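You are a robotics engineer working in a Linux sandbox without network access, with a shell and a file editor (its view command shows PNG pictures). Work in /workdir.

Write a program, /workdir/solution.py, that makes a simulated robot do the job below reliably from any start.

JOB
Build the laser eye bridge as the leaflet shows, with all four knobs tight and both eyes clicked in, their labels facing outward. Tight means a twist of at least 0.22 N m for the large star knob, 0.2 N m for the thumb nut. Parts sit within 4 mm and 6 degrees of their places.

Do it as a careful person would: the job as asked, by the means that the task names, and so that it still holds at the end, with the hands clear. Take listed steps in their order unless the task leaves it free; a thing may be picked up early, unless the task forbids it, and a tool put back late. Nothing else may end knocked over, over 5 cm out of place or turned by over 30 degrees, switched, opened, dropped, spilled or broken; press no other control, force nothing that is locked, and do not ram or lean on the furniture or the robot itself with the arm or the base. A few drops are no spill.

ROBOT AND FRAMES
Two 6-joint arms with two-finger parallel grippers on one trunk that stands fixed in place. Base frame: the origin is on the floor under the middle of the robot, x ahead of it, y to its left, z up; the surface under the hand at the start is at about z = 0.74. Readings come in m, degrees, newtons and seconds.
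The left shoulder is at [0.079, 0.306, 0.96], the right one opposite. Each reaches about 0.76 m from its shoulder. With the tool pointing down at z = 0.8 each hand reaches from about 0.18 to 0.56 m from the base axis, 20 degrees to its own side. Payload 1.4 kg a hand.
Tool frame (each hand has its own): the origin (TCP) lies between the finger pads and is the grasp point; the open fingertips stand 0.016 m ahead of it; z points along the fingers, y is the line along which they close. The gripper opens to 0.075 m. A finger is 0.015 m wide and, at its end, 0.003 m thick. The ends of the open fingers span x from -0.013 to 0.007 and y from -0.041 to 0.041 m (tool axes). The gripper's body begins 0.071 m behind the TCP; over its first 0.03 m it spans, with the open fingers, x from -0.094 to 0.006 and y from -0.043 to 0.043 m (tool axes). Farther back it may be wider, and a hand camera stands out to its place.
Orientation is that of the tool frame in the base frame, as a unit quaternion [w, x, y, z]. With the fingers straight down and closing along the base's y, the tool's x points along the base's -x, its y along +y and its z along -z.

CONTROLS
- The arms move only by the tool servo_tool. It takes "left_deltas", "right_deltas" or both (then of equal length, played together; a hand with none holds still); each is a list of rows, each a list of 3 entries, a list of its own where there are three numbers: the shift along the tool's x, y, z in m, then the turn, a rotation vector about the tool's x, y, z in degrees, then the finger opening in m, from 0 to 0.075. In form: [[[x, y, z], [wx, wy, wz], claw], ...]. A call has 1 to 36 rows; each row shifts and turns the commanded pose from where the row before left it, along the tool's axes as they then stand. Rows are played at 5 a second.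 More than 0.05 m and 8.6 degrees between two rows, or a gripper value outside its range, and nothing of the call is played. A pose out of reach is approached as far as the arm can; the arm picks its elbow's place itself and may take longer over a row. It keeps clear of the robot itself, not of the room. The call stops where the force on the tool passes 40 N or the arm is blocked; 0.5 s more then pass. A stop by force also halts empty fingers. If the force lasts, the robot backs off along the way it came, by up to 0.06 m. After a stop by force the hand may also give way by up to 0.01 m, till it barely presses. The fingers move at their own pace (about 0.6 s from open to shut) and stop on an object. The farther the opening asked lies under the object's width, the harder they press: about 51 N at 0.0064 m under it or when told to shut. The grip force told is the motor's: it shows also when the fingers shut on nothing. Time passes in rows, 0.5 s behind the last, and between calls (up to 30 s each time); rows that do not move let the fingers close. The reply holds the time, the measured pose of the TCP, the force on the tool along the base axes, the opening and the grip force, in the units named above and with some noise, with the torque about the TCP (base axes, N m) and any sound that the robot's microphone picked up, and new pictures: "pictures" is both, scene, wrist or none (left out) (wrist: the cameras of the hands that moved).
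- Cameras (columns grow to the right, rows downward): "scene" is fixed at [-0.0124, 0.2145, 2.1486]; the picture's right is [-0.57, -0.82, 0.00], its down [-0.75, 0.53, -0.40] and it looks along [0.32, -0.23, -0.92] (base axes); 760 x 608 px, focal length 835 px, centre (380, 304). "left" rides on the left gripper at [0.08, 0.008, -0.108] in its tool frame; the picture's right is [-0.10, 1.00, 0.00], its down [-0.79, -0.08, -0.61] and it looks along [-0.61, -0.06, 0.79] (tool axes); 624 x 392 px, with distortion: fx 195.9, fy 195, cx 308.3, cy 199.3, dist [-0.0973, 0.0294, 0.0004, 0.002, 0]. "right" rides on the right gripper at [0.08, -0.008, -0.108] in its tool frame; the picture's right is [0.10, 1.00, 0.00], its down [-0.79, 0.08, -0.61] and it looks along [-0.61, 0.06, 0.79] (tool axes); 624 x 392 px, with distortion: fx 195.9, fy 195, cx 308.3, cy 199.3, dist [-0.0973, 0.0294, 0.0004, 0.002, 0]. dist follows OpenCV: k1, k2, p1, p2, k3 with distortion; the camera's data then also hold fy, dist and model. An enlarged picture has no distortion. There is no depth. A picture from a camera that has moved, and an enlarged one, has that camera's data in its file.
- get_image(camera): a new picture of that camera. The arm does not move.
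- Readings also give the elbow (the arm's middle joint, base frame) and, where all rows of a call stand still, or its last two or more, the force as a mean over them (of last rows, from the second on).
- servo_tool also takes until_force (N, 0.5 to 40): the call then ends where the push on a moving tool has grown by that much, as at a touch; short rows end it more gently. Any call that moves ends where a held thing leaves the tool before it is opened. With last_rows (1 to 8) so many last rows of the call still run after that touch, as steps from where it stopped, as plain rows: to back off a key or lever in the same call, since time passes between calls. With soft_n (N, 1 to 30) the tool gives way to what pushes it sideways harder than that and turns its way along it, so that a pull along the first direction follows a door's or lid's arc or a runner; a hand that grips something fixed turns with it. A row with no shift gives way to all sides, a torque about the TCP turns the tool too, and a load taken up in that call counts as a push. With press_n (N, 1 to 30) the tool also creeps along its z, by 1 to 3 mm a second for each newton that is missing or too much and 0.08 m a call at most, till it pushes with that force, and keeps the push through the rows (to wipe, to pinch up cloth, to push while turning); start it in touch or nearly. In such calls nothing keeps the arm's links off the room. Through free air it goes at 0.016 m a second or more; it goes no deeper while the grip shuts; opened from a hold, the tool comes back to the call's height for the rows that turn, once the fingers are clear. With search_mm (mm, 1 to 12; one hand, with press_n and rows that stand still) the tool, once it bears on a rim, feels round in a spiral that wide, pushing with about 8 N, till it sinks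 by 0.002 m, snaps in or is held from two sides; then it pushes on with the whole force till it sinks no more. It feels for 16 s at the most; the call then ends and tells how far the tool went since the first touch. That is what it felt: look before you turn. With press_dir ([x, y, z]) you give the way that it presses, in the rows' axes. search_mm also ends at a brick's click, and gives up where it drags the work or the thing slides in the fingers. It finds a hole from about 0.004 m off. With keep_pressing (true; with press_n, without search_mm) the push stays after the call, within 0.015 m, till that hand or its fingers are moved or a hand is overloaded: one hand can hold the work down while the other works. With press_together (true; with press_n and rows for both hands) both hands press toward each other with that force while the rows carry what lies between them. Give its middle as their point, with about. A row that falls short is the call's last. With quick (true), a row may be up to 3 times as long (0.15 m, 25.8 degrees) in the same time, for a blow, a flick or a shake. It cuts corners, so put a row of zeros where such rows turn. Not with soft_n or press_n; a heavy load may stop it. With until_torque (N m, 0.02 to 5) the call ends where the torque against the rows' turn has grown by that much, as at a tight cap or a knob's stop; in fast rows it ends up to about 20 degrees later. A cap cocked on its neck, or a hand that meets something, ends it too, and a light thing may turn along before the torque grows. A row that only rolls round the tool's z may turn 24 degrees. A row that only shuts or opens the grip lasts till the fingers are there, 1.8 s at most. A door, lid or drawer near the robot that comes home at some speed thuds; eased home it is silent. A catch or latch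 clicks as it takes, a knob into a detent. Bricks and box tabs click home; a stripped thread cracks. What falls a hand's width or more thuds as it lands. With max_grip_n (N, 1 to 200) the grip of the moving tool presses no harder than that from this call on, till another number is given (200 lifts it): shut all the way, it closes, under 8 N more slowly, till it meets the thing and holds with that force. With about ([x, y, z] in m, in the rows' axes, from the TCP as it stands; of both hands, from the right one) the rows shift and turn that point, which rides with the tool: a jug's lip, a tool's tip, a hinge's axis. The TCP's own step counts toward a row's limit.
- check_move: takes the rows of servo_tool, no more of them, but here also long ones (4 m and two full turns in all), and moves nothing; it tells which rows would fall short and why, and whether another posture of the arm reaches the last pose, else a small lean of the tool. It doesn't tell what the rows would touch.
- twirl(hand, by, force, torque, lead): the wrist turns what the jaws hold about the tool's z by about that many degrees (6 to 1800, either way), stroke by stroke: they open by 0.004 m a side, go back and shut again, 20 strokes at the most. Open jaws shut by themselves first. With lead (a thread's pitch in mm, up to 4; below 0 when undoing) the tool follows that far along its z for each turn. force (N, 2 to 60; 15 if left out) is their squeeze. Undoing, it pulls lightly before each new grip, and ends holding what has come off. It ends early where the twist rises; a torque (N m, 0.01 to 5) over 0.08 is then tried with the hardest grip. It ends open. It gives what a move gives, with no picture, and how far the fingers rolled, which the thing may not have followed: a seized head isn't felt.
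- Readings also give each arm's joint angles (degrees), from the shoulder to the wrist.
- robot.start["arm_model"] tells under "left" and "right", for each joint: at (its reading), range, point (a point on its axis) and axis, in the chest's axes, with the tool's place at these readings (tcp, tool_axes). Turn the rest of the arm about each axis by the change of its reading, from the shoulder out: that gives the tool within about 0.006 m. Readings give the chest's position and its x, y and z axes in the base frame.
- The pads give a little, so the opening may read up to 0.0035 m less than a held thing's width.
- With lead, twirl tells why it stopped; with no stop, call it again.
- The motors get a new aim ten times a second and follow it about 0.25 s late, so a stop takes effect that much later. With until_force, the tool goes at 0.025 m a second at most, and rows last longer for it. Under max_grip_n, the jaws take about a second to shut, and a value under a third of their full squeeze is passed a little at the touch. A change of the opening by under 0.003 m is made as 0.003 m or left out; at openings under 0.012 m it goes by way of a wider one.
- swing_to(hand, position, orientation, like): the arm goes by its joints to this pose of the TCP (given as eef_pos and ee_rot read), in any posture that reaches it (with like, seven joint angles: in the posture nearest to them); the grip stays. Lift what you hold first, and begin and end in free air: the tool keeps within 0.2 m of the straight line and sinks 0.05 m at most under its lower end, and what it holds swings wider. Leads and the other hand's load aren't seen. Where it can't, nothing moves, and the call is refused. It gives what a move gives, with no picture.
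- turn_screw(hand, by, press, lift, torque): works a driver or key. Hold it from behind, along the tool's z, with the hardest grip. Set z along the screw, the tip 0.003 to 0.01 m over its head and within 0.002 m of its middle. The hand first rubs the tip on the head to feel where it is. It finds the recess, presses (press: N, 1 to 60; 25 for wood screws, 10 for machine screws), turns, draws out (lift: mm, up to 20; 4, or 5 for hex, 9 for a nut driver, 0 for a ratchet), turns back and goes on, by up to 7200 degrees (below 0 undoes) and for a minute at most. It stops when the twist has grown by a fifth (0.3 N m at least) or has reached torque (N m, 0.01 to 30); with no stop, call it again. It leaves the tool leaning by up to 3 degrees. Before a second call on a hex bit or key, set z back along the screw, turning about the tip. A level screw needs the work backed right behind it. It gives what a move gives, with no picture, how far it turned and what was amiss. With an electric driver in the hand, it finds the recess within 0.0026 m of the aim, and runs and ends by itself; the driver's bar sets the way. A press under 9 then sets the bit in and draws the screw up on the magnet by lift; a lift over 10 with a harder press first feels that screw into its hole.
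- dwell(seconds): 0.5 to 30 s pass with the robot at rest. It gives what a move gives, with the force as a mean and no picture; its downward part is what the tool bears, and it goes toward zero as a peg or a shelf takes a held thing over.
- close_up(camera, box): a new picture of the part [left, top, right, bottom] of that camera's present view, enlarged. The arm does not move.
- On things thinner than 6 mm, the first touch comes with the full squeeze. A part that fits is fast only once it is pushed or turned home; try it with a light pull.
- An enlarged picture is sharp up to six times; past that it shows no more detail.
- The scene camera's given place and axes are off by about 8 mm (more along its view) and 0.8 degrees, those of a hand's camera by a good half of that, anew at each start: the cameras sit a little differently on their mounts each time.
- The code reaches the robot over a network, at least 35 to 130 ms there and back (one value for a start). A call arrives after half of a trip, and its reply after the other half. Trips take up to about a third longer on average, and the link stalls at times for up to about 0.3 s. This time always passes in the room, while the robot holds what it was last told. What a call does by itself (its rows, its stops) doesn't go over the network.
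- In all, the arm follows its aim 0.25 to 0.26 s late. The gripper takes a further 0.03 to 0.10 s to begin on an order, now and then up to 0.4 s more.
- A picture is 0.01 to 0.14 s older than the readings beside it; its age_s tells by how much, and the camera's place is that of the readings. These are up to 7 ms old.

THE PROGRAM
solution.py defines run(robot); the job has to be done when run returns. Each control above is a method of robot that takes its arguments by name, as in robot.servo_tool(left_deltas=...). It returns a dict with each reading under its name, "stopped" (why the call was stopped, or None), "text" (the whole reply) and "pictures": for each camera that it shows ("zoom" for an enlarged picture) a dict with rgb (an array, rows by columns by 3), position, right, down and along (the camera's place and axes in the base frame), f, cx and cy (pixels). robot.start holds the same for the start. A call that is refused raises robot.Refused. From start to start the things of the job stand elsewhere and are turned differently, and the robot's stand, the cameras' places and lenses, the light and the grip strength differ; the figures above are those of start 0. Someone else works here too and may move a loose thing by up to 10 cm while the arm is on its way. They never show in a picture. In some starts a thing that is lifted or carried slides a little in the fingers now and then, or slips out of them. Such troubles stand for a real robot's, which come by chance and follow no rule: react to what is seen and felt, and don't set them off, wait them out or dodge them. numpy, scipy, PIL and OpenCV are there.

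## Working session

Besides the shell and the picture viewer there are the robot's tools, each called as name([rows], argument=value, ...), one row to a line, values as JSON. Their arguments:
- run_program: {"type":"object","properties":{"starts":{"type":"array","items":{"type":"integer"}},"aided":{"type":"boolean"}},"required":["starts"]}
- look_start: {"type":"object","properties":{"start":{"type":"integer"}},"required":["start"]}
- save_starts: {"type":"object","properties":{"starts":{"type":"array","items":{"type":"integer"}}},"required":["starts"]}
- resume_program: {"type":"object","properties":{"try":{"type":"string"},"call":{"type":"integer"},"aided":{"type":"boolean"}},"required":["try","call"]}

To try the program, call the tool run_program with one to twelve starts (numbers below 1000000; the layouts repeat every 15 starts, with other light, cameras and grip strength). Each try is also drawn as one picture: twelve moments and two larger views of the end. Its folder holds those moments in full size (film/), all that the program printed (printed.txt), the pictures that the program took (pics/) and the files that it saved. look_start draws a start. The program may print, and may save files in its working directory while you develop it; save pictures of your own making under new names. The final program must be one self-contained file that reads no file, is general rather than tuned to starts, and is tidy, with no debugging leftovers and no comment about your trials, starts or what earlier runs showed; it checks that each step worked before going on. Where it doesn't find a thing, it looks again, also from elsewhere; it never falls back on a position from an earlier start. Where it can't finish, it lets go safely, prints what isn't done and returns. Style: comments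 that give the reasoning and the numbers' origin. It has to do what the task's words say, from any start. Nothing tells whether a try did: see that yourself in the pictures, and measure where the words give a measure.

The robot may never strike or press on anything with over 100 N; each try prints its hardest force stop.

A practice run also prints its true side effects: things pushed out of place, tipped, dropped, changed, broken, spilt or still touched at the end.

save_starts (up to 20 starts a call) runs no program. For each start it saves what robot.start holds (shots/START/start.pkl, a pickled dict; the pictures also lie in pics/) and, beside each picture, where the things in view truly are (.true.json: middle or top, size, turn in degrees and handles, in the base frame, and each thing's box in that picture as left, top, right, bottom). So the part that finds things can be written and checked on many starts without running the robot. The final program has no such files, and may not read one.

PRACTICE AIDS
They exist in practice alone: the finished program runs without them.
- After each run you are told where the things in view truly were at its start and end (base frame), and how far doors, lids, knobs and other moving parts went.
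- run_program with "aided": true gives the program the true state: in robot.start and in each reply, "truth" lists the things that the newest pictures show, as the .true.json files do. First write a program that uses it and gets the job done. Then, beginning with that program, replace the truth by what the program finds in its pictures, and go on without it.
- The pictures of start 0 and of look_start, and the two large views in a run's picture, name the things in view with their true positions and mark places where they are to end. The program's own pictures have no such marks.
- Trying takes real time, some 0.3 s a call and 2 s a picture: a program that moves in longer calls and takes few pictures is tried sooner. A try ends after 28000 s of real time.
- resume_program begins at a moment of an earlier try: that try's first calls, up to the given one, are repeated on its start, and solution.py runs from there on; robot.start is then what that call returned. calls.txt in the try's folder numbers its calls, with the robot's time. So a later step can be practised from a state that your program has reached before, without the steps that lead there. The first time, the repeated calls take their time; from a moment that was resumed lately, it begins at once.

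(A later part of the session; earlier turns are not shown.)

```bash
cd /workdir; cat src/30_*.py src/60_*.py
```

```text
# ----------------------------------------------------------------------------------------------
# The things, in millimetres, as measured on enlarged pictures. Each has its origin at the middle
# of its foot and stands as in the finished bridge: x along the bar, y away from the eyes, z up.
# ----------------------------------------------------------------------------------------------

SOCKET_X, STUD_X, FRAME_Y, POCKET_Y = 125., 45., -22.5, -22.5
PLATE_TOP, FRAME_TOP, SOCKET_FLOOR, SOCKET_TOP = 8., 12.8, 10., 35.9
POST_FOOT, POST_BODY, POST_TOP = 27.2, 111., 154.
SPACER_TOP, BAR_TOP, BAR_STUD_TOP = 18., 16., 28.5
TAB_BOTTOM, TAB_TOP, POCKET_TOP, POCKET_FLOOR = 54.5, 58., 22.1, 3.

# The middle of a finger's rounded end, in the tool frame. A grasp puts this point on the part.
PINCH = np.array([-1.5, 0., 7.]) * MM


def base_shape():
    shape = Shape().mark(rectangle(319, 93.95, PLATE_TOP - 0.7, 0, -7.65), tint=(1, -0.7, 1), weight=0.5)
    shape.solid(np.vstack([rectangle(319, 93.6, z, 0, -7.53) for z in (0, PLATE_TOP - 0.9)]))
    shape.mark(rectangle(119.7, 15.7, PLATE_TOP, 0, 18.05), tint=DARK)                   # the name plate
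    for x in (-SOCKET_X, SOCKET_X):
        shape.block(32, -16, 16, PLATE_TOP, SOCKET_TOP, x).mark(rectangle(15.15, 15.15, SOCKET_TOP, x), weight=0.5)
    outer = np.array([rectangle(149.8, 33.75, z, 0, FRAME_Y) for z in (PLATE_TOP, FRAME_TOP)])
    inner = np.array([rectangle(141.4, 25.3, PLATE_TOP, 0, FRAME_Y), rectangle(142.6, 27.2, FRAME_TOP, 0, FRAME_Y)])
    shape.loft(outer, crease=0, tint=DARK, solid=False)
    walls = unit(np.cross(UP, np.roll(inner[0], -1, 0) - inner[0]))
    shape.edges(inner[0], np.roll(inner[0], -1, 0), walls, -UP, 0, DARK)
    shape.edges(inner[1], np.roll(inner[1], -1, 0), walls, UP, 0, DARK, 0.4)
    for i in range(4):
        shape.solid(np.vstack([outer[:, [i - 1, i]], inner[:, [i - 1, i]]]).reshape(-1, 3))
    return shape


def leaflet_shape():
    """An A3 board that leans back by 34 degrees."""
    back, high = 297 * np.sin(34 * DEG), 297 * np.cos(34 * DEG)
    face = np.array([[-210, 0, 0], [210, 0, 0], [210, back, high], [-210, back, high]])
    foot = rectangle(420, back, 0, 0, back / 2)
    return Shape().mark(face, unit([0, -high, back]), tint=(1, 1, 1)).solid(np.vstack([face, foot]))


def stud_shape(bottom, top):
    rings = [circle(7.6, bottom), circle(7.6, top - 1.5), circle(5.9, top)]
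    return Shape().loft(rings, 0.3, [0], weight=0.7)


def post_shape():
    shape = stud_shape(POST_BODY, POST_TOP)
    shape.loft([circle(18.9, POST_FOOT), circle(18.9, POST_BODY - 0.5), circle(17.9, POST_BODY)], crease=0.3)
    return shape.loft([rectangle(side, side, z) for side, z in ((8.3, 0), (12, 1.9), (12, POST_FOOT))], skip=[2])


def bar_shape():
    shape = Shape().block(290, -8.9, 8.9, 0, BAR_TOP, crease=0.4)
    for side in (-1, 1):
        shape.mark(circle(9.5, BAR_TOP, side * SOCKET_X), tint=DARK, weight=0.6)
        shape.add(stud_shape(BAR_TOP, BAR_STUD_TOP), shift(side * STUD_X * MM))
    return shape


def knob_shape(diameter, lobes, tint):
    """A head with six lobes and rounded edges on a bright collar."""
    steps = ((2.9, 14), (0.9, 14.45), (0, 15.45), (0, 24.55), (0.9, 25.55), (2.9, 26))
    shape = Shape().loft([circle(diameter - less, z, lobes=lobes, n=72) for less, z in steps], 0, tint=tint)
    return shape.loft([circle(18.9, 0), circle(18.9, 14)], 0, [1], weight=0.5)


def hanger_shape():
    shape = Shape().block(29.7, -13.35, 13.35, TAB_BOTTOM, TAB_TOP).mark(circle(9.9, TAB_TOP))
    shape.block(29.7, 9.7, 13.35, 43.2, TAB_BOTTOM, skip=[1])
    shape.block(29.7, -13.35, -9.6, POCKET_TOP, TAB_BOTTOM, skip=[0, 1])
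    return shape.block(47.2, -35.6, -9.4, 0, POCKET_TOP).mark(rectangle(43.2, 20.2, POCKET_TOP, 0, POCKET_Y))


def eye_shape():
    rings = [rectangle(39.9 - less, 16.9 - less, z) for less, z in ((2.8, 0), (0, 1.4), (0, 48.6), (2.8, 50))]
    return Shape().loft(rings, 0.3, tint=DARK)


def finger_shape(side):
    """Rows: z, back edge, inner and outer face (from the pad's plane), in the tool frame."""
    rows = ((-51.4, -92, .55, 24), (-37.4, -58, .55, 18.2), (-23.4, -39, .55, 12.3), (-11.4, -28, .55, 7.5),
            (0.6, -20.7, .55, 5.5), (11.6, -11.2, .55, 3.5), (14.6, -5.5, .1, 2))
    rings = [rectangle(5.4 - x, outer - inner, z, (5.4 + x) / 2, side * (inner + outer) / 2)
             for z, x, inner, outer in rows]
    shape = Shape().loft(rings, 0, [0], False, tint=DARK)
    for i in (0, 2, 4):
        shape.solid(np.vstack(rings[i:i + 3]))
    return shape.solid(np.vstack([rectangle(108, 27, z, -48, side * 13.5) for z in (-80, -51)]))


FINGERS = {side: finger_shape(side) for side in (-1, 1)}
PALM = Shape().solid(np.vstack([rectangle(100, 90, z, -42) for z in (-105, -60)]))


def hand_shape(width):
    shape = Shape().add(PALM, np.eye(4))
    for side, finger in FINGERS.items():
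        shape.add(finger, shift(y=side * width / 2))
    return shape


def hand_balls(side):
    """Balls that fill the hand: x, y, z and radius, and how far each moves with the opening.

    Those away from the fingertips are a few millimetres too large, as errors of tilt count more there.
    """
    balls = []
    for z, radius, xs in ((14, 1.5, (4.5, -0.5, -5.5)), (10, 2, (4, -3, -10)), (4, 2.6, (3.5, -6, -15.5)),
                          (-3, 3.2, (3, -9, -20)), (-11, 4.2, (2, -11, -24)), (-20, 6, (1, -15, -31)),
                          (-30, 8.5, (-1, -21, -41)), (-42, 11.5, (-3, -26, -47, -66)),
                          (-56, 14, (-5, -32, -59, -86)), (-71, 15, (-5, -33, -61, -89))):
        balls += [(x, sign * radius, z, radius, sign / 2) for x in xs for sign in (-1, 1)]
    balls += [(x, y, -80, 17, 0) for x in (-7, -34, -61, -88) for y in (-29, 0, 29)]          # palm
    balls += [(-44, 0, z, 35, 0) for z in (-105, -135, -165, -195)] + [(-86, 0, -97, 21, 0)]  # body
    balls += [(x, side * 5, -121, 9, 0) for x in (0, 17, 34, 51, 68)]                         # camera's stalk
    balls += [(86 + x, side * 8 + y, -117 + z, 6, 0)                                          # its cube
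              for x, z in ((13, 2), (-2, 13), (-13, -2), (2, -13)) for y in (-9, 9)] + [(86, side * 8, -117, 14, 0)]
    balls = np.array(balls, float)
    return balls[:, :3] * MM, balls[:, 3] * MM, balls[:, 4]


class Obstacles:
    """Boxes, each with a pose, half sizes, a radius for its upright edges and a skin all round."""

    def __init__(self, rows=()):
        self.rows = list(rows)
        self.back = inverse(np.array([row[0] for row in self.rows]).reshape(-1, 4, 4)).astype(np.float32)
        self.sizes = np.array([row[1:] for row in self.rows], np.float32).reshape(-1, 5)

    def distances(self, points, pick=slice(None)):
        back, sizes = self.back[pick], self.sizes[pick]
        flat = points.reshape(-1, 3).astype(np.float32)
        x, y, z = (np.abs(flat @ back[:, i, :3].T + back[:, i, 3]) - sizes[:, i] for i in range(3))
        side = np.hypot(np.maximum(x + sizes[:, 3], 0), np.maximum(y + sizes[:, 3], 0)) - sizes[:, 3]
        return (np.hypot(np.maximum(side, 0), np.maximum(z, 0)) - sizes[:, 4]).reshape(points.shape[:-1] + (-1,))

    def gap(self, centres, radii):
        """Least free space round each set of balls, counted up to 3 cm."""
        middle = centres.reshape(-1, 3).mean(0)
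        near = self.distances(middle) < (length(centres - middle) + radii).max() + 0.03
        if not near.any():
            return np.full(centres.shape[:-2], 0.03)
        return np.minimum((self.distances(centres, near).min(-1) - radii).min(-1), 0.03)


class Kind:
    """What is known about a sort of thing.

    boxes:  (x, y, z0, z1, size in x, size in y, round) that hold it, for keeping clear
    copies: the turns that leave it the same
    grips:  (pinch point, closing direction, width, cost); the hand may come from any side round
            that direction. Costs count against a plain, firm grasp.
    weight: in newtons, from how far the arm sags under it
    flips:  the axes of half turns that leave its outline the same, but move its `markings`
    stand:  how high over the table it is when upright
    """

    def __init__(self, name, colour, shape, boxes, copies=(np.eye(4),), grips=(), weight=0.3, flips=(), markings=(),
                 stand=0.):
        self.name, self.colour, self.shape, self.copies = name, colour, shape, np.array(copies)
        self.weight, self.markings, self.stand = weight, markings, stand
        self.boxes = [(shift(x * MM, y * MM, (z0 + z1) / 2 * MM), a / 2 * MM, b / 2 * MM, (z1 - z0) / 2 * MM,
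                       is_round * a / 2 * MM) for x, y, z0, z1, a, b, is_round in boxes]
        self.corners = np.vstack(shape.hulls)
        volumes = [a * b * c for _, a, b, c, _ in self.boxes]
        self.middle = np.average([box[0][:3, 3] for box in self.boxes], 0, volumes)
        self.radius = length(self.corners - self.middle).max()
        self.flips = np.array([np.eye(4)] + [about(self.middle, turn(axis, np.pi)) for axis in flips])
        self.balls = self.fill()
        self.rests = [self.resting(np.eye(4), (0, 0))]
        if grips:
            self.grasps, self.widths, self.costs = self.all_grasps(grips)
            self.rests = self.all_rests()
            self.steady_rests = ([T for T in self.rests if self.tipping_angle(T) > 12 * DEG]
                                 or [T for T in self.rests if abs(T[2, 2]) < 0.05])

    def obstacles(self, T, skin=0.):
        return [(T @ pose, a, b, c, radius, skin) for pose, a, b, c, radius in self.boxes]

    def fill(self):
        """Points on the thing's hull pieces, 12 mm apart at most."""
        points = []
        for pose, a, b, c, radius in self.boxes:
            steps = [np.linspace(-h, h, 2 + int(h / 0.006)) for h in (a, b, c)]
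            grid = np.array(list(itertools.product(*steps)))
            if radius:
                grid[:, :2] = unit(grid[:, :2]) * np.minimum(length(grid[:, :2]), radius)[:, None]
            points.append(place(pose, grid))
        return np.vstack(points)

    def all_grasps(self, grips):
        """Tool poses in the thing's frame, every 5 degrees round each grip, where the hand has room."""
        centres, radii, opens = hand_balls(0)
        body, found = Obstacles(self.obstacles(np.eye(4))), []
        for point, axis, width, cost in grips:
            axis = unit(axis)
            x = unit(np.cross(axis, UP if abs(axis[2]) < 0.9 else [0, 1, 0]))
            start = frame(np.c_[x, axis, np.cross(x, axis)], np.array(point) * MM)
            poses = start @ turn(1, np.arange(0, 360, 5) * DEG) @ frame(p=-PINCH)
            balls = centres + np.outer(opens * (width + 3) * MM, [0, 1, 0])
            free = body.gap(balls @ np.swapaxes(poses[:, :3, :3], 1, 2) + poses[:, None, :3, 3], radii) > 0
            found += [(pose, width * MM, cost) for pose in poses[free]]
        return (np.array(column) for column in zip(*found))

    def all_rests(self):
        """Poses in which it can lie on the table, with its middle over the origin."""
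        hull, ups = ConvexHull(self.corners), []
        for corners, plane in zip(hull.points[hull.simplices], hull.equations):
            sides = np.cross(np.roll(corners, -1, 0) - corners, self.middle - corners) @ plane[:3]
            new = all((self.copies[:, :3, :3] @ up @ -plane[:3]).max() < 0.97 for up in ups)
            if new and (sides.min() > -1e-9 or sides.max() < 1e-9):
                ups.append(-plane[:3])
        return [self.resting(frame(Rotation.align_vectors([UP], [up])[0].as_matrix()), (0, 0))
                for up in sorted(ups, key=lambda up: -up[2])]

    def tipping_angle(self, T):
        corners, middle = place(T, self.corners), place(T, self.middle)
        foot = ConvexHull(corners[corners[:, 2] < corners[:, 2].min() + 0.2 * MM, :2], qhull_options="QJ")
        return np.arctan2(-(foot.equations @ np.r_[middle[:2], 1]).max(), middle[2] - TABLE)

    def resting(self, T, xy):
        """On the table, turned as T and with its middle over xy."""
        R = T[:3, :3]
        z = TABLE + self.stand * (R[2, 2] > 0.9) - (self.corners @ R[2]).min()
        return frame(R, np.r_[np.asarray(xy)[:2] - (R @ self.middle)[:2], z])

    def settled(self, T):
        """T without the errors of height and tilt, if it is near a way to rest on the table."""
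        ups = np.array([R @ rest[2, :3] for rest in self.rests for R in self.copies[:, :3, :3]]) @ T[:3, :3].T
        tilt = Rotation.align_vectors([UP], [ups[ups[:, 2].argmax()]])[0]
        pose = self.resting(frame(tilt.as_matrix()) @ T, place(T, self.middle))
        return pose if tilt.magnitude() < 5 * DEG and length(pose[:3, 3] - T[:3, 3]) < 7 * MM else T

    def nearest(self, T, other):
        """Of the poses that have the same outline as T, the one nearest to another."""
        poses = (T @ self.copies[:, None] @ self.flips).reshape(-1, 4, 4)
        return poses[np.abs(poses - other).sum((1, 2)).argmin()]

    def headings(self, T, step):
        """Turns about the upright, in steps, that make T look different."""
        alike = (self.copies[:, :3, :3] @ T[2, :3] @ T[2, :3] > 0.999).sum()
        return np.arange(0, 2 * np.pi / alike - 1e-6, step)


def turns(count):
    return turn(2, np.arange(count) * 2 * np.pi / count)


def level_axis(degrees):
    return np.array([np.cos(degrees * DEG), np.sin(degrees * DEG), 0.])


def both_ways(grips):
    return [(point, sign * np.array(axis), width, cost) for point, axis, width, cost in grips for sign in (1, -1)]


def knob_kind(name, colour, diameter, lobes, flats, tint):
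    return Kind(name, colour, knob_shape(diameter, lobes, tint),
                [(0, 0, 0, 14, 19, 19, True), (0, 0, 14, 26.5, flats + 1, flats + 1, True)], turns(6),
                [((0, 0, 21), Y, flats, 0), ((0, 0, 15), Y, flats, 1), ((0, 0, 20), X, diameter, 1.5),
                 ((0, 4, 20), X, diameter, 1.7), ((0, -4, 20), X, diameter, 1.7)])


def marking(pairs, normal, tint, least):
    return Marking(np.swapaxes(pairs, 0, 1) * MM, normal, np.array(tint), least)


X, Y = level_axis(0), level_axis(90)
# Pairs of points on a marking and beside it. Between them the logarithm of the colour changes
# along `tint`; the least change that counts is under half of what the pictures show.
Marking = namedtuple("Marking", "points normal tint least")
PATTERN = marking([((x, y, 15), (x, np.sign(y) * 10.3, 15)) for x in np.arange(-58, 59, 2.3) for y in (-5, -2, 2, 5)],
                  UP, (-1, 1, 0), 0.06)
LABEL = marking([((x, -8.5, z), (x, -8.5, 50 - z)) for x in range(-10, 11, 4) for z in (32, 36, 40)], -Y, (0, 1, 0), 0.4)
WINDOW = marking([((x, y, 0), (np.sign(x) * 16.5, y, 0)) for x in (-9, -5, 5, 9) for y in (-2, -1, 0, 1, 2)],
                 -UP, (1, -0.5, -0.5), 0.15)
BASE = Kind("base", "grey", base_shape(),
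            [(0, -7.5, 0, PLATE_TOP, 320, 94, False), (0, FRAME_Y, 0, FRAME_TOP, 150, 34, False)]
            + [(x, 0, 0, SOCKET_TOP, 32, 32, False) for x in (-SOCKET_X, SOCKET_X)]
< truncated lines 280-317 >
...B_TOP, 30, 4, False),
               (0, 0, TAB_BOTTOM, TAB_TOP, 30, 27, False), (0, 11.5, 43, TAB_TOP, 30, 4, False)],
              grips=both_ways([((0, -12, 59), X, 30, 0), ((0, -6, 53), X, 30, 0.2), ((0, 0, 54), Y, 27, 0.2)]
                              + [((0, y, z), X, 47.2, 0.4) for y, z in ((POCKET_Y, 14), (-17, 11), (-28, 11))]
                              + [((x, POCKET_Y, 12), Y, 26.2, 0.6) for x in (-22, 22)]))
EYE = Kind("laser eye", "grey", eye_shape(), [(0, 0, 0, 50, 40, 17, False)],
           grips=both_ways([((0, y, z), X, 40, 0) for y in (-4.5, 4.5) for z in (7, 25, 43)]
                           + [((x, y, 25), UP, 50, 0.2) for y in (-4.5, 4.5) for x in (-13, 0, 13)]
                           + [((x, 0, z), Y, 17, 0.1) for x, z in ((0, 8), (0, 42), (-12, 25), (12, 25))]),
           flips=[0, 1, 2], markings=[LABEL, WINDOW])


# ----------------------------------------------------------------------------------------------
# Planning: which hand takes a thing how, and where it is set down on the way
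# ----------------------------------------------------------------------------------------------

LIFT = 0.035                    # a hand comes down on a thing, and leaves with it, straight over this height
UP_AND_DOWN = shift(z=np.array([0, LIFT]))
LEAD_IN = np.array([0., -8., 10.]) * MM         # where a part arrives, from its first touch with its seat
FIRST_TURN = 70 * DEG           # a knob is turned this far onto its thread before it is let go
REGRASP = 4.                    # the cost of setting a thing down and taking it anew
# Ways to close on a thing: cost, room between the jaws (mm), their skew about the upright, lean and
# swivel (degrees), and how far the hand stays short of its grip (mm). Jaws that are askew turn the
# thing or hold it by their edges; like a short grip, that is only good enough to fetch it nearer.
Closing = namedtuple("Closing", "cost spare skew lean swivel short", defaults=(0, 0, 0, 0))
CLOSINGS = sorted([Closing(0., 18), Closing(0.6, 9), Closing(3., 14, short=4)] + [
    Closing(cost, spare, sign * skew, sign * lean, sign * swivel, short) for sign in (-1, 1)
    for cost, spare, skew, lean, swivel, short in (
        (1.5, 20, 10, 0, 0, 0), (3., 30, 20, 0, 0, 0), (5., 45, 35, 0, 0, 0), (8., 60, 50, 0, 0, 0),
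        (3., 14, 0, 10, 0, 0), (6., 16, 0, 20, 0, 0), (3., 14, 0, 0, 1.7, 4), (7., 14, 0, 0, 1.2, 7))])
ROUGH = 2.                      # closings that cost more than this do not take a part to its seat
RELEASE = 12 * MM               # room between the jaws on letting go

Choice = namedtuple("Choice", "cost arm tool opening")


class Seat:
    """Where a part belongs, in millimetres from the base's origin.

    depth:    its way down from the first touch
    supports: the kinds by whose outlines the seat is measured
    marks:    the points of the part that touch first
    """

    def __init__(self, kind, where, depth, supports, marks=((0, 0, 0),)):
        self.kind, self.local, self.depth, self.supports = kind, frame(p=np.array(where) * MM), depth * MM, supports
        self.marks = np.array(marks) * MM
        self.screwed = kind in (STAR_KNOB, THUMB_NUT)
        # A hanger slides down the side of the bar, an eye down the hanger's web.
        self.guided = kind in (HANGER, EYE)
        # How well the part is lined up. The gaps are 1.5 mm a side at the least, counting the chamfers.
        twist = 0.3 if len(marks) > 1 else 20 if len(kind.copies) > 4 else 1.5
        self.tolerance = spread([0.6, 0.6, 1.5], [1.3, 1.3, twist])
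        # How high it may stand when let go: a knob on its thread's start, an eye on its catch.
        self.proud = self.depth + 2 * MM if self.screwed else self.depth / 2 if kind is EYE else 2.5 * MM
        self.thing, self.home, self.pushes, self.done = None, None, 0, False

    def poses(self, base):
        """The part's poses there that count as the same; a knob may start at any angle."""
        return base @ self.local @ (turns(36) if self.screwed else self.kind.copies)

    def motions(self, base):
        """How the part moves about there, in the world's axes."""
        motions = [shift(z=self.depth), frame(p=base[:3, :3] @ LEAD_IN + self.depth * UP), np.eye(4)]
        if self.screwed:
            motions += [about((base @ self.local)[:3, 3], turn(2, -FIRST_TURN * share)) for share in (0.5, 1)]
        return np.array(motions)


def leaflet_steps():
    """The seats in the leaflet's order."""
    post, spacer = SOCKET_FLOOR + POST_TOP, SOCKET_FLOOR + POST_BODY
    bar = spacer + SPACER_TOP
    top, hanger = bar + BAR_TOP, bar + BAR_TOP - TAB_BOTTOM
    frames = [POST, SPACER, BAR]
    sides = (1, -1)             # first the side away from the rack, so that no post stands in the other's way
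    return [Seat(STRIP, (0, FRAME_Y, PLATE_TOP), FRAME_TOP - PLATE_TOP, [BASE], [(-55, 0, 0), (55, 0, 0)]),
            *(Seat(POST, (s * SOCKET_X, 0, SOCKET_FLOOR), SOCKET_TOP - SOCKET_FLOOR, [BASE]) for s in sides),
            *(Seat(SPACER, (s * SOCKET_X, 0, spacer), post - spacer, [POST]) for s in sides),
            Seat(BAR, (0, 0, bar), post - bar, [POST, SPACER], [(s * SOCKET_X, 0, 0) for s in sides]),
            *(Seat(STAR_KNOB, (s * SOCKET_X, 0, top), post - top, frames) for s in sides),
            *(Seat(HANGER, (s * STUD_X, 0, hanger), BAR_STUD_TOP - BAR_TOP, frames, [(0, 0, TAB_BOTTOM)])
              for s in sides),
            *(Seat(THUMB_NUT, (s * STUD_X, 0, hanger + TAB_TOP), bar + BAR_STUD_TOP - hanger - TAB_TOP, frames)
              for s in sides),
            *(Seat(EYE, (s * STUD_X, POCKET_Y, hanger + POCKET_FLOOR), POCKET_TOP - POCKET_FLOOR, [HANGER])
              for s in sides)]


def strain(arm, tools, openings, motions, obstacles=None, fine=False):
    """How awkward each tool pose is, with the given motions round it; infinite where it cannot be done."""
    shape, tools = tools.shape[:-2], tools.reshape(-1, 4, 4)
    cost = np.full(len(tools), np.inf)
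    live = np.flatnonzero(tools[:, 2, 2] < -np.cos(68 * DEG))
    live = live[room(arm.true.links(tools[live], 0)) > -8 * DEG]
    openings = np.broadcast_to(openings, shape).ravel()
    heights = tools[live, 2, :3] @ arm.centres.T + np.outer(tools[live, 2, 1] * openings[live], arm.opens) - arm.radii
    live = live[heights.min(1) + tools[live, 2, 3] > TABLE + 0.5 * MM]
    links = arm.true.links(motions[:, None] @ tools[live], 1 if obstacles is None else 2)
    spare = room(links).min(0)
    live, links, spare = live[spare > 0], links[:, spare > 0], spare[spare > 0]
    openings = openings[live]
    # Best is an arm that is far from its limits, hardly leans its tool, and keeps its wrist straight.
    cost[live] = (1.5 * np.exp(-spare / (7 * DEG)) + 2 * (1 + tools[live, 2, 2])
                  + (links[0] / (90 * DEG)) ** 2 @ [0.3, 0.5, 0, 0, 0.6, 0.4])
    # The straighter the elbow, the more a millimetre's rounding of the command stirs the joints.
    bend = links[0, :, 2] - ELBOW_STRAIGHT
    cost[live] += (np.maximum(70 * DEG - bend, 0) / (12 * DEG if fine else 25 * DEG)) ** 2
    if obstacles is not None and len(live):
        gap = obstacles.gap(*arm.balls(links, openings)).min(0)
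        cost[live] += np.where(gap > 0.5 * MM, 2.5 * np.exp(-np.abs(gap) / (3 * MM)), np.inf)
    return cost.reshape(shape)


class Plan:
    """The cheapest way to bring a thing to its seat.

    Each resting place gets the cost of the rest of the way from there. Places on the table are
    checked against their neighbours only once a way leads over them.
    """

    def __init__(self, bench, thing, seat, extra=()):
        self.bench, self.thing, self.kind = bench, thing, thing.kind
        # The first obstacle is the table, which fingertips may come closer to than to anything else.
        self.obstacles = obstacles = Obstacles(bench.obstacles([thing]).rows[1:] + list(extra))
        base = bench.all_of(BASE)[0].T
        self.places, self.motions = [seat.poses(base)], [seat.motions(base)]      # the seat is place 0
        self.costs = np.array([[self.row(arm, 0, obstacles)] for arm in bench.arms])
        self.checked, self.togo, self.onward = {(0, 0), (1, 0)}, np.zeros(1), np.zeros((1, 2), int)
        self.fees, self.taken, self.spread_out = [0.], {}, False

    def row(self, arm, index, obstacles=None):
        tools = self.places[index][:, None] @ self.kind.grasps
        return strain(arm, tools, self.kind.widths + RELEASE, self.motions[index], obstacles, index == 0).min(0)

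    def add_places(self):
        """Free patches of the table between robot and base, and all ways to lie steadily on them."""
        kind, obstacles, self.spread_out = self.kind, self.obstacles, True
        spots = np.array(list(itertools.product(np.arange(0.25, 0.48, 0.02), np.arange(-0.46, 0.47, 0.02), [TABLE])))
        free = np.minimum(obstacles.distances(spots + 0.01 * UP).min(1), kind.radius + 0.07) - 0.05 * np.abs(spots[:, 1])
        for _ in range(7):
            spot = spots[free.argmax()]
            free[length(spots - spot) < 0.09] = -1
            for rest in kind.steady_rests:
                for heading in kind.headings(rest, 20 * DEG):
                    T = kind.resting(turn(2, heading) @ rest, spot)
                    if obstacles.gap(place(T, kind.balls), 0) > 0.018:
                        self.places.append(T @ kind.copies)
                        self.motions.append(UP_AND_DOWN)
                        self.fees.append(REGRASP + (rest is not kind.rests[0]))
        more = [[self.row(arm, index) for index in range(1, len(self.places))] for arm in self.bench.arms]
        self.costs = np.concatenate([self.costs, np.reshape(more, (2, -1, len(kind.grasps)))], 1)
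        self.settle_costs()

    def settle_costs(self):
        """`togo`: the cost from each place to the seat; `onward`: by which arm and to which place."""
        count = len(self.places)
        self.togo = np.r_[0, np.full(count - 1, np.inf)]
        for _ in range(3):
            ahead = self.costs + self.togo[:, None]
            ways = (self.costs + (ahead.min(1) + self.kind.costs)[:, None]).swapaxes(0, 1).reshape(count, -1)
            sides, grasps = np.divmod(ways.argmin(1), len(self.kind.grasps))
            self.togo = np.r_[0, ways.min(1)[1:]] + self.fees
            self.onward = np.c_[sides, ahead.argmin(1)[sides, grasps]]

    def confirmed(self, side, index):
        """Checks the way on from setting the thing down at a place. False if that has changed the costs."""
        stops = [(side, index)]
        while index and len(stops) < 9:
            side, after = self.onward[index]
            stops, index = stops + [(side, index), (side, after)], after
        new = set(stops) - self.checked
        for side, index in new:
            self.costs[side, index] = self.row(self.bench.arms[side], index, self.obstacles)
        self.checked |= new
        if new:
            self.settle_costs()
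        return not new

    def takings(self, arm, closing):
        """For each grasp: the cost of taking the thing where it lies, the best tool pose and the opening."""
        kind, thing = self.kind, self.thing
        if (arm, closing) not in self.taken:
            openings = np.minimum(kind.widths + closing.spare * MM, OPEN)
            tools = thing.T @ kind.copies[:, None] @ (kind.grasps @ about(PINCH, turn(1, closing.swivel * DEG)))
            twist = (closing.skew * UP + closing.lean * np.cross(UP, tools[..., :3, 1])) * DEG
            twist = frame(Rotation.from_rotvec(twist.reshape(-1, 3)).as_matrix()).reshape(tools.shape)
            tools = (shift(z=openings / 2 * np.sin(abs(closing.lean) * DEG))
                     @ about((tools @ frame(p=PINCH))[..., :3, 3], twist) @ tools @ shift(z=-closing.short * MM))
            cost = strain(arm, tools, openings, shift(z=np.array([0, LIFT / 2, LIFT])), self.obstacles)
            live = np.isfinite(cost)
            if (closing.skew or closing.lean) and live.any():
                balls = arm.balls(arm.true.links(tools[live]), np.broadcast_to(openings, live.shape)[live])
                cost[live] += np.where(Obstacles(kind.obstacles(thing.T)).gap(*balls) > 2.5 * MM, 0, np.inf)
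            self.taken[arm, closing] = (cost.min(0) + closing.cost + kind.costs,
                                        tools[cost.argmin(0), np.arange(len(openings))], openings)
        return self.taken[arm, closing]

    def ease(self):
        """The least cost of taking the thing at all."""
        least = np.inf
        for closing, arm in itertools.product(CLOSINGS, self.bench.arms):
            if closing.cost < least:
                least = min(least, self.takings(arm, closing)[0].min())
        return least

    def pick(self, to_table=False):
        """The best way to take the thing now. With `to_table` it is not to go to its seat yet."""
        best = Choice(np.inf, None, None, None)
        for closing, (side, arm) in itertools.product(CLOSINGS, enumerate(self.bench.arms)):
            rough = to_table or closing.cost > ROUGH
            while closing.cost + rough * REGRASP + self.costs[:, 0].min() < best.cost:
                costs, tools, openings = self.takings(arm, closing)
                total = costs + self.costs[side] + self.togo[:, None]
                total[0] += np.inf if rough else 0
                index, grasp = np.unravel_index(total.argmin(), total.shape)
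                if total[index, grasp] >= best.cost:
                    break
                if self.confirmed(side, index):
                    best = Choice(total[index, grasp], arm, tools[grasp], openings[grasp])
            if not self.spread_out and closing.cost > ROUGH:
                break
        if self.spread_out or best.cost < REGRASP + 3 or np.isinf(self.ease()):
            return best
        self.add_places()
        return self.pick(to_table)

    def put(self, arm, to_table=False):
        """The best place for the thing as it now sits in the hand: its index and the pose there, if any."""
        grasp, side = inverse(arm.in_hand), self.bench.arms.index(arm)

        def costs_at(index, obstacles=None):
            return strain(arm, self.places[index] @ grasp, arm.width + RELEASE, self.motions[index], obstacles, index == 0)

        options = [costs_at(0, self.obstacles) + (np.inf if to_table else 0)]
        if not self.spread_out and options[0].min() > REGRASP + 3:
            self.add_places()
        options += [costs_at(index) for index in range(1, len(self.places))]
        exact = {0}
        while True:
            total = np.array([option.min() for option in options]) + self.togo
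            index = total.argmin()
            if np.isinf(total[index]):
                return None, None
            if index not in exact:
                options[index] = costs_at(index, self.obstacles)
                exact.add(index)
            elif self.confirmed(side, index):
                return index, self.places[index][options[index].argmin()]
```

```bash
cd /workdir; cat src/20_*.py src/45_*.py
```

```text
# ----------------------------------------------------------------------------------------------
# Vision: known outlines are laid on pictures
# ----------------------------------------------------------------------------------------------

# A fit's quality is the share of a thing's outline that the pictures confirm.
FOUND, SURE, PERFECT = 0.6, 0.85, 0.95
SHORT_REACH, LONG_REACH = (5, 4, 3, 2, 1.5, 1.5), (14, 9, 6, 4, 3, 2, 1.5)      # pixels, round by round
# Brightness, "less green" and "redder than blue". The cameras' grain is almost all in the first.
COLOUR_AXES = (unit([[1, 1, 1], [1, -2, 1], [1, 0, -1]]) * [[1], [3], [3]]).T


def given_pose(picture):
    axes = np.array([picture["right"], picture["down"], picture["along"]]).T
    return frame(Rotation.from_matrix(axes).as_matrix(), picture["position"])


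class View:
    """A picture with its camera's pose. `mask` marks what the robot itself covers."""

    def __init__(self, picture, camera, T):
        self.camera, self.T = camera, T
        self.image = picture["rgb"].astype(np.float32)
        self.size = np.array(self.image.shape[1::-1])
        self.focal = np.array([picture["f"], picture.get("fy", picture["f"])])
        self.centre = np.array([picture["cx"], picture["cy"]]) - 0.5     # pixels count from their middles
        self.dist = np.array(picture["dist"], float) if picture.get("dist") is not None else None
        self.mask = np.zeros(self.image.shape[:2], np.uint8)
        self.grains = {}
        smooth = cv2.blur(self.image, (2, 3))[::3]
        self.noise = np.median(length(smooth[:, 2::3] - smooth[:, :-2:3]))     # most of a picture is plain

    def project(self, points):
        """Pixels and depths of points."""
        v = (np.asarray(points) - self.T[:3, 3]) @ self.T[:3, :3]
        x = np.clip(v[..., :2] / np.maximum(v[..., 2:], MM), -20, 20)
        if self.dist is not None:
            k1, k2, p1, p2 = self.dist[:4]
            a, b = x[..., 0], x[..., 1]
            r = a * a + b * b
            gain = 1 + k1 * np.minimum(r, 6) + k2 * np.minimum(r, 6) ** 2
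            x = np.stack([a * gain + 2 * p1 * a * b + p2 * (r + 2 * a * a),
                          b * gain + p1 * (r + 2 * b * b) + 2 * p2 * a * b], -1)
        return x * self.focal + self.centre, v[..., 2]

    def rays(self, pixels):
        """Directions of sight, scaled to a depth of 1."""
        x = (np.asarray(pixels, float) - self.centre) / self.focal
        if self.dist is not None:
            x = cv2.undistortPointsIter(x.reshape(-1, 1, 2), np.eye(3), self.dist, None, None,
                                        (3, 20, 1e-6)).reshape(x.shape)
        return np.concatenate([x, np.ones_like(x[..., :1])], -1) @ self.T[:3, :3].T

    def at_height(self, pixels, z):
        d = self.rays(pixels)
        return self.T[:3, 3] + d * ((z - self.T[2, 3]) / np.minimum(d[..., 2:], -1e-3))

    def pixels(self, point, size):
        """How many pixels a length spans near a point."""
        return self.focal[0] * size / max(self.project(point)[1], 0.02)

    def sample(self, pixels, image=None):
        grid = np.asarray(pixels, np.float32)
        out = cv2.remap(self.image if image is None else image, grid.reshape(len(grid), -1, 2), None,
                        cv2.INTER_LINEAR, borderMode=cv2.BORDER_REPLICATE)
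        return out.reshape(grid.shape[:-1] + out.shape[2:])

    def shows(self, points):
        """Which points lie in the picture and off the mask."""
        pixels, depth = self.project(points)
        ok = (depth > 0.01) & ((pixels > 3) & (pixels < self.size - 4)).all(-1)
        u, v = pixels[ok].round().astype(int).T
        ok[ok] = self.mask[v, u] == 0
        return ok

    def paint(self, mask, shape, T, grow=0.):
        """Marks in `mask` what the shape covers, and `grow` metres around it."""
        for corners in shape.hulls:
            corners = place(T, corners)
            pixels, depth = self.project(corners)
            if (depth > 0.005).sum() > 2:
                hull = cv2.convexHull(np.clip(pixels[depth > 0.005], -4000, 4000).round().astype(np.int32))
                cv2.fillConvexPoly(mask, hull, 255)
                cv2.polylines(mask, [hull], True, 255, 2 + int(min(2 * self.pixels(corners.mean(0), grow), 200)))

    def paint_balls(self, mask, centres, radii):
        pixels, depth = self.project(centres)
        for p, d, r in zip(pixels, depth, radii):
            if d > 2 * r and np.abs(p).max() < 4000:
                cv2.circle(mask, (int(p[0]), int(p[1])), int(1.2 * self.focal[0] * r / d) + 2, 255, -1)

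    def grain(self, step):
        """Edge directions as doubled angles, of even strength, at every step-th pixel."""
        if step not in self.grains:
            image = cv2.GaussianBlur(self.image, (0, 0), 0.7 * step)
            gx, gy = cv2.Sobel(image, -1, 1, 0) / 8, cv2.Sobel(image, -1, 0, 1) / 8
            power = (gx * gx + gy * gy).sum(2) + (6 / step) ** 2           # weaker slopes are noise
            g = np.dstack([(gx * gx - gy * gy).sum(2), 2 * (gx * gy).sum(2)]) / power[..., None]
            g[self.mask > 0] = 0
            self.grains[step] = cv2.GaussianBlur(g, (0, 0), 0.6 * step)[::step, ::step]
        return self.grains[step]


def rectangle(a, b, z, x=0., y=0.):
    return np.array([[x + i * a / 2, y + j * b / 2, z] for i, j in ((1, -1), (1, 1), (-1, 1), (-1, -1))], float)


def circle(diameter, z, x=0., y=0., lobes=0., n=48):
    """With `lobes`, six waves of that depth are cut into the rim."""
    t = np.arange(n) * 2 * np.pi / n
    r = diameter / 2 - lobes * (1 - np.cos(6 * t)) / 2
    return np.c_[x + r * np.cos(t), y + r * np.sin(t), np.full(n, z)]


DARK = (-1, -1, -1)


class Shape:
    """The edges that a thing shows and the convex pieces that hide them; built in millimetres.

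    An edge has the normals of its two faces, a weight as a silhouette, a weight as a crease, and
    perhaps a tint: the way in which the colour changes on entering the thing.
    """

    def __init__(self):
        self.table = np.zeros((0, 20))
        self.planes, self.hulls = [], []

    def edges(self, a, b, n1, n2, crease=1., tint=(0, 0, 0), weight=1., inward=None):
        inward = -(n1 + n2) if inward is None else inward
        # Long edges count less for their length, and are cut up so that perspective spreads their points evenly.
        pieces = np.ceil(length(b - a) / 30 + 1e-9).astype(int)
        columns = [a * MM, b * MM, n1, n2, unit(inward), unit(tint), np.reshape(crease, (-1, 1)),
                   weight / np.sqrt(pieces[:, None])]
        for row, count in zip(np.hstack([c * np.ones((len(a), 1)) for c in columns]), pieces):
            cuts = np.linspace(row[:3], row[3:6], count + 1)
            self.table = np.vstack([self.table, np.c_[cuts[:-1], cuts[1:], np.tile(row[6:], (count, 1))]])
        return self

    def solid(self, corners):
        hull = ConvexHull(np.asarray(corners) * MM)
        self.planes.append(np.unique(hull.equations.round(6), axis=0))
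        self.hulls.append(hull.points[hull.vertices])
        return self

    def loft(self, rings, crease=1., skip=(), solid=True, **look):
        """A body through rings that run counterclockwise, stacked along their normal."""
        V = np.array(rings, float)
        W = np.roll(V, -1, 1)
        sides = unit(np.cross(W[1:] - V[:-1], V[1:] - W[:-1]))
        n = V.shape[1]
        up = unit(np.cross(V[0, n // 4] - V[0, 0], V[0, n // 2] - V[0, 0])) * np.ones((n, 1))
        faces = [-up, *sides, up]

        def add(a, b, n1, n2):
            self.edges(a, b, n1, n2, crease * ((n1 * n2).sum(1) < 0.6), **look)

        for k in range(len(V)):
            if k not in skip:
                add(V[k], W[k], faces[k], faces[k + 1])
            if k and length(V[k, 0] - V[k - 1, 0]) > 1.5:
                add(V[k - 1], V[k], np.roll(faces[k], 1, 0), faces[k])
        return self.solid(V[:, ::max(1, n // 12)].reshape(-1, 3)) if solid else self

    def block(self, width, y0, y1, z0, z1, x=0., **look):
        return self.loft([rectangle(width, y1 - y0, z, x, (y0 + y1) / 2) for z in (z0, z1)], **look)

    def mark(self, ring, normal=UP, **look):
        """A closed line on a flat face."""
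        normal, ahead = np.array(normal, float), np.roll(ring, -1, 0)
        return self.edges(ring, ahead, normal, normal, inward=np.cross(normal, ahead - ring), **look)

    def add(self, other, T):
        R, table = T[:3, :3], other.table.copy()
        table[:, :15] = (table[:, :15].reshape(-1, 5, 3) @ R.T).reshape(-1, 15)
        table[:, :6] += np.tile(T[:3, 3], 2)
        self.table = np.vstack([self.table, table])
        self.planes += [H @ inverse(T) for H in other.planes]
        self.hulls += [place(T, corners) for corners in other.hulls]
        return self

    def hides(self, points, eye, slack=0.25 * MM):
        """Which lines of sight go deeper than `slack` through one of the pieces."""
        hidden = np.zeros(len(points), bool)
        for H in self.planes:
            a, b = points @ H[:, :3].T + H[:, 3] + slack, H[:, :3] @ eye + H[:, 3] + slack
            near = np.flatnonzero(~((a > 0) & (b > 0)).any(1))
            if len(near):
                a = a[near]
                t = a / (a - b + 1e-15)
                hidden[near] |= np.where(a > 0, t, 0).max(1) < np.where(b > 0, t, 1).min(1)
        return hidden


Outline = namedtuple("Outline", "points pixels normals tint weight")
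Fit = namedtuple("Fit", "T quality support covariance")


def outline(shape, T, view, others=(), step=4.):
    """Points every `step` pixels along the edges that the view should show. Normals point inward."""
    E = shape.table
    eye = place(inverse(T), view.T[:3, 3])
    sight = eye - (E[:, 0:3] + E[:, 3:6]) / 2
    front1, front2 = (E[:, 6:9] * sight).sum(1) > 0, (E[:, 9:12] * sight).sum(1) > 0
    rim = (front1 != front2) | (front1 & (E[:, 6:9] == E[:, 9:12]).all(1))
    keep = rim | (front1 & front2 & (E[:, 18] > 0))
    E, rim = E[keep], rim[keep]
    ends, depth = view.project(place(T, E[:, :6].reshape(-1, 2, 3)))
    count = np.where((depth > 0.01).all(1), np.minimum(length(ends[:, 0] - ends[:, 1]) / step, 250), 0)
    first = np.r_[0, np.cumsum(count)]
    t = np.arange(0.5, first[-1])
    k = np.searchsorted(first, t, "right") - 1
    points = E[k, :3] + (E[k, 3:6] - E[k, :3]) * ((t - first[k]) / count[k])[:, None]
    ok = view.shows(place(T, points))
    ok[ok] = ~shape.hides(points[ok], eye)
    for other, pose in others:
        back = inverse(pose)
        ok[ok] = ~other.hides(place(back @ T, points[ok]), place(back, view.T[:3, 3]), -0.3 * MM)
    points, E, rim = points[ok], E[k[ok]], rim[k[ok]]
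    pixels, ahead, inside = view.project(place(T, [points, points + 1e-4 * unit(E[:, 3:6] - E[:, :3]),
                                                   points + 1e-4 * E[:, 12:15]]))[0]
    normals = unit(ahead - pixels)[:, ::-1] * [-1, 1]
    normals *= np.where((normals * (inside - pixels)).sum(1) < 0, -1, 1)[:, None]
    return Outline(points, pixels, normals, E[:, 15:18] * rim[:, None], E[:, 19] * np.where(rim, 1, E[:, 18]))


def nearest_edges(view, line, reach):
    """For each point of an outline: the way along its normal to the likeliest edge, and its clarity."""
    s = np.arange(-np.ceil(reach) - 2, np.ceil(reach) + 2.01, 0.5)
    across, along = line.normals[:, None, None], line.normals[:, None, None, ::-1] * [1, -1]
    profile = view.sample(line.pixels[:, None, None] + s[:, None, None] * across
                          + np.linspace(-3, 3, 5)[:, None] * along).mean(2)
    slope = (profile[:, 4:] + profile[:, 3:-1] - profile[:, 1:-3] - profile[:, :-4]) / 2
    change = slope @ COLOUR_AXES
    # Glare can make a black thing brighter than the table, but not as green.
    rise = length(change) * (((slope * line.tint[:, None]).sum(2) >= 0) | (change[..., 1] > 2.5))
    s, middle = s[3:-3], rise[:, 1:-1]
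    peak = (middle >= rise[:, :-2]) & (middle > rise[:, 2:])
    j = np.argmax(peak * np.sqrt(middle) * np.exp(-0.5 * (s / (0.8 * reach)) ** 2), 1)
    i = np.arange(len(j))
    a, b, c = rise[i, j], rise[i, j + 1], rise[i, j + 2]
    offset = s[j] + 0.25 * np.clip((a - c) / np.minimum(a - 2 * b + c, -1e-6), -1, 1)
    return offset, np.clip((b - 5 - view.noise) / 20, 0, 1) * peak[i, j]


def fit(shape, expected, views, sigma, reach=(6, 4, 3, 2, 1.5), others=(), axes=None, start=None):
    """Moves a shape till its edges lie on the pictures' edges.

    It may stray from `expected` by about `sigma`, counted in `axes` (a frame in the world; if left
    out, level axes at its origin). Quality is the share of the outline that was found within a pixel;
    the few points that alone fix some direction, like the ends of a bar, count more.
    """
    axes = frame(p=expected[:3, 3]) if axes is None else axes
    inner = inverse(axes) @ expected
    x = np.zeros(6) if start is None else vector_of(inverse(axes) @ start @ inverse(inner))
    prior = np.diag(sigma ** -2.)
    for span in reach:
        poses = axes @ pose_of(x + 1e-5 * np.vstack([np.zeros(6), np.eye(6)])) @ inner
        rows = []
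        for view in views:
            line = outline(shape, poses[0], view, others)
            if len(line.points) > 2:
                moved = view.project(line.points @ np.swapaxes(poses[1:, :3, :3], 1, 2) + poses[1:, None, :3, 3])[0]
                slopes = ((moved - line.pixels) * line.normals).sum(2).T / 1e-5
                rows.append(np.c_[(slopes, *nearest_edges(view, line, span), line.weight)])
        if not rows:
            return Fit(poses[0], 0., 0, np.diag(sigma ** 2))
        rows = np.vstack(rows)
        J, (offset, clarity, weight), step = rows[:, :6], rows[:, 6:].T, np.zeros(6)
        weight = weight * min(1, 100 / weight.sum())        # neighbours err alike, so more points add nothing
        for scale in span / np.arange(1, 5):
            w = clarity * weight / (1 + ((offset - J @ step) / max(scale, 0.35)) ** 2) ** 2 / max(1, span / 2) ** 2
            H = J.T @ (J * w[:, None]) + prior
            step = np.linalg.solve(H, J.T @ (w * offset) - prior @ x)
        x = x + step
    found = (np.abs(offset - J @ step) < 1) & (clarity > 0)
    leverage = weight * (J @ np.linalg.inv(J.T @ (J * weight[:, None]) + prior) * J).sum(1)
    quality = found @ (weight / weight.sum() + leverage / leverage.sum()) / 2
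    return Fit(axes @ pose_of(x) @ inner, quality, int(found.sum()), np.linalg.inv(H))


def seek(shape, poses, view, radius, others=(), level=True, step=2):
    """Slides the outline of each pose over the picture by up to `radius` metres; the best come first.

    With `level` the thing keeps its height, otherwise its distance from the camera.
    """
    middle = np.vstack(shape.hulls or [shape.table[:, :3]]).mean(0)
    r = int(min(view.pixels(place(poses[0], middle), radius), 260) / step) + 1
    grain = np.moveaxis(cv2.copyMakeBorder(view.grain(step), r, r + 1, r, r + 1, cv2.BORDER_CONSTANT), 2, 0).copy()
    found = []
    for T in poses:
        line = outline(shape, T, view, others, 2. * step)
        if len(line.points) < 8:
            continue
        some = slice(None, None, 1 + len(line.points) // 150)
        nx, ny = line.normals[some].T
        wanted = (np.c_[nx * nx - ny * ny, 2 * nx * ny] * line.weight[some, None]).tolist()
        score = np.zeros((2 * r + 1, 2 * r + 1), np.float32)
        for (u, v), (a, b) in zip(np.round(line.pixels[some] / step).astype(int), wanted):
            window = grain[:, v:v + 2 * r + 1, u:u + 2 * r + 1]
            score += a * window[0] + b * window[1]
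        v, u = np.unravel_index(score.argmax(), score.shape)
        point = place(T, line.points.mean(0))
        pixel, depth = view.project(point)
        pixel = pixel + step * np.array([u - r, v - r])
        there = view.at_height(pixel, point[2]) if level else view.T[:3, 3] + view.rays(pixel) * depth
        found.append((score.max() / line.weight[some].sum(), frame(p=there - point) @ T))
    return [T for _, T in sorted(found, key=lambda f: -f[0])]


def locate(shape, poses, views, radius, sigma, others=(), level=True, tries=3):
    """Best fit near any of the poses, which are all at one height."""
    size = views[0].pixels(poses[0][:3, 3], np.ptp(shape.table[:, :3], axis=0).max())
    step = int(np.clip(size / 70, 1, 3))
    reach = (3 * step, 2 * step + 1, 3, 2, 1.5)
    fits = [fit(shape, shift(z=poses[0][2, 3] - T[2, 3]) @ T, views, sigma, reach, others, start=T)
            for T in seek(shape, poses, views[0], radius, others, level, step)[:tries]]
    return max(fits, key=lambda f: f.quality, default=Fit(poses[0], 0., 0, np.diag(sigma ** 2)))


def beats(other, found):
    """Whether a fit from a wide search is clearly better than one near the expected pose."""
    return other.quality > found.quality + 0.05 and other.support > 0.9 * found.support


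def steady_fit(shape, expected, views, sigma, radius=0.008, others=(), axes=None):
    """A fit from a good guess. As it may catch a wrong edge, other beginnings are tried till one is perfect."""
    def beginnings():
        yield None, SHORT_REACH
        for view in views:
            for T in seek(shape, [expected], view, radius, others, level=False):
                yield T, SHORT_REACH
        yield None, LONG_REACH

    best = None
    for start, reach in beginnings():
        found = fit(shape, expected, views, sigma, reach, others, axes, start)
        if best is None or found.support * found.quality > best.support * best.quality:
            best = found
        if best.quality > PERFECT:
            break
    return best
# ----------------------------------------------------------------------------------------------
# Whatever stands out from the table's colour
# ----------------------------------------------------------------------------------------------

CELL = 2 * MM
# All of the table that a hand can reach, and a margin.
GRID = np.stack(np.meshgrid(np.arange(0.17, 0.86, CELL), np.arange(-0.72, 0.72, CELL), [TABLE], indexing="ij"),
                -1)[:, :, 0]
Blob = namedtuple("Blob", "points colour")


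class TableMap:
    """A view redrawn as the table seen from above; `seen` and `odd` mark its cells."""

    def __init__(self, view, hidden):
        self.view = view
        self.pixels, depth = view.project(GRID)
        sharp = view.focal[0] * 4 * MM > depth * np.sqrt(length(GRID - view.T[:3, 3]) / (view.T[2, 3] - TABLE))
        self.seen = sharp & view.shows(GRID) & ~self.covers(hidden)
        shade = np.log(cv2.GaussianBlur(view.sample(self.pixels), (0, 0), 0.8) + 8)
        # The commonest colour is the table's; light and glare shift it slowly from place to place.
        self.change = shade - np.median(shade[self.seen] if self.seen.any() else shade[0], 0)
        for _ in range(2):
            plain = (self.seen & ~self.stands_out()).astype(np.float32)
            share = cv2.blur(plain, (61, 61))[..., None]
            self.change -= cv2.blur(self.change * plain[..., None], (61, 61)) / (share + 0.01)
        self.odd = self.seen & self.stands_out()

    def covers(self, mask):
        return self.view.sample(self.pixels, mask) > 0

    def stands_out(self):
        """Shadows keep the table's hue and take up to half of its light."""
        light = self.change.mean(2)
        less_green, hue = self.change @ [0.5, -1, 0.5], length(self.change - light[..., None])
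        return (less_green > np.where(light < -0.3, 0.045, 0.07)) | (hue > 0.16) | (light > 0.3) | (light < -0.75)

    def blobs(self, known):
        """The odd patches outside the mask `known`; the smallest part covers 4 square centimetres."""
        odd = (self.odd & ~self.covers(known)).astype(np.uint8)
        odd = cv2.morphologyEx(odd, cv2.MORPH_OPEN, np.ones((2, 2), np.uint8))
        count, labels = cv2.connectedComponents(cv2.dilate(odd, np.ones((3, 3), np.uint8)))
        labels[odd == 0] = 0
        for label in np.flatnonzero(np.bincount(labels.ravel(), minlength=count)[1:] * CELL ** 2 > 1.5e-4) + 1:
            red, green, blue = self.change[labels == label].T
            colours = np.select([blue - red > 0.3, (red - green > 0.5) & (blue - green < -0.1), red - green > 0.65],
                                ["blue", "orange", "red"], "grey")
            for colour in np.unique(colours):
                points = GRID[labels == label][colours == colour]
                if len(points) * CELL ** 2 > 1.2e-4:
                    yield Blob(points, str(colour))
```

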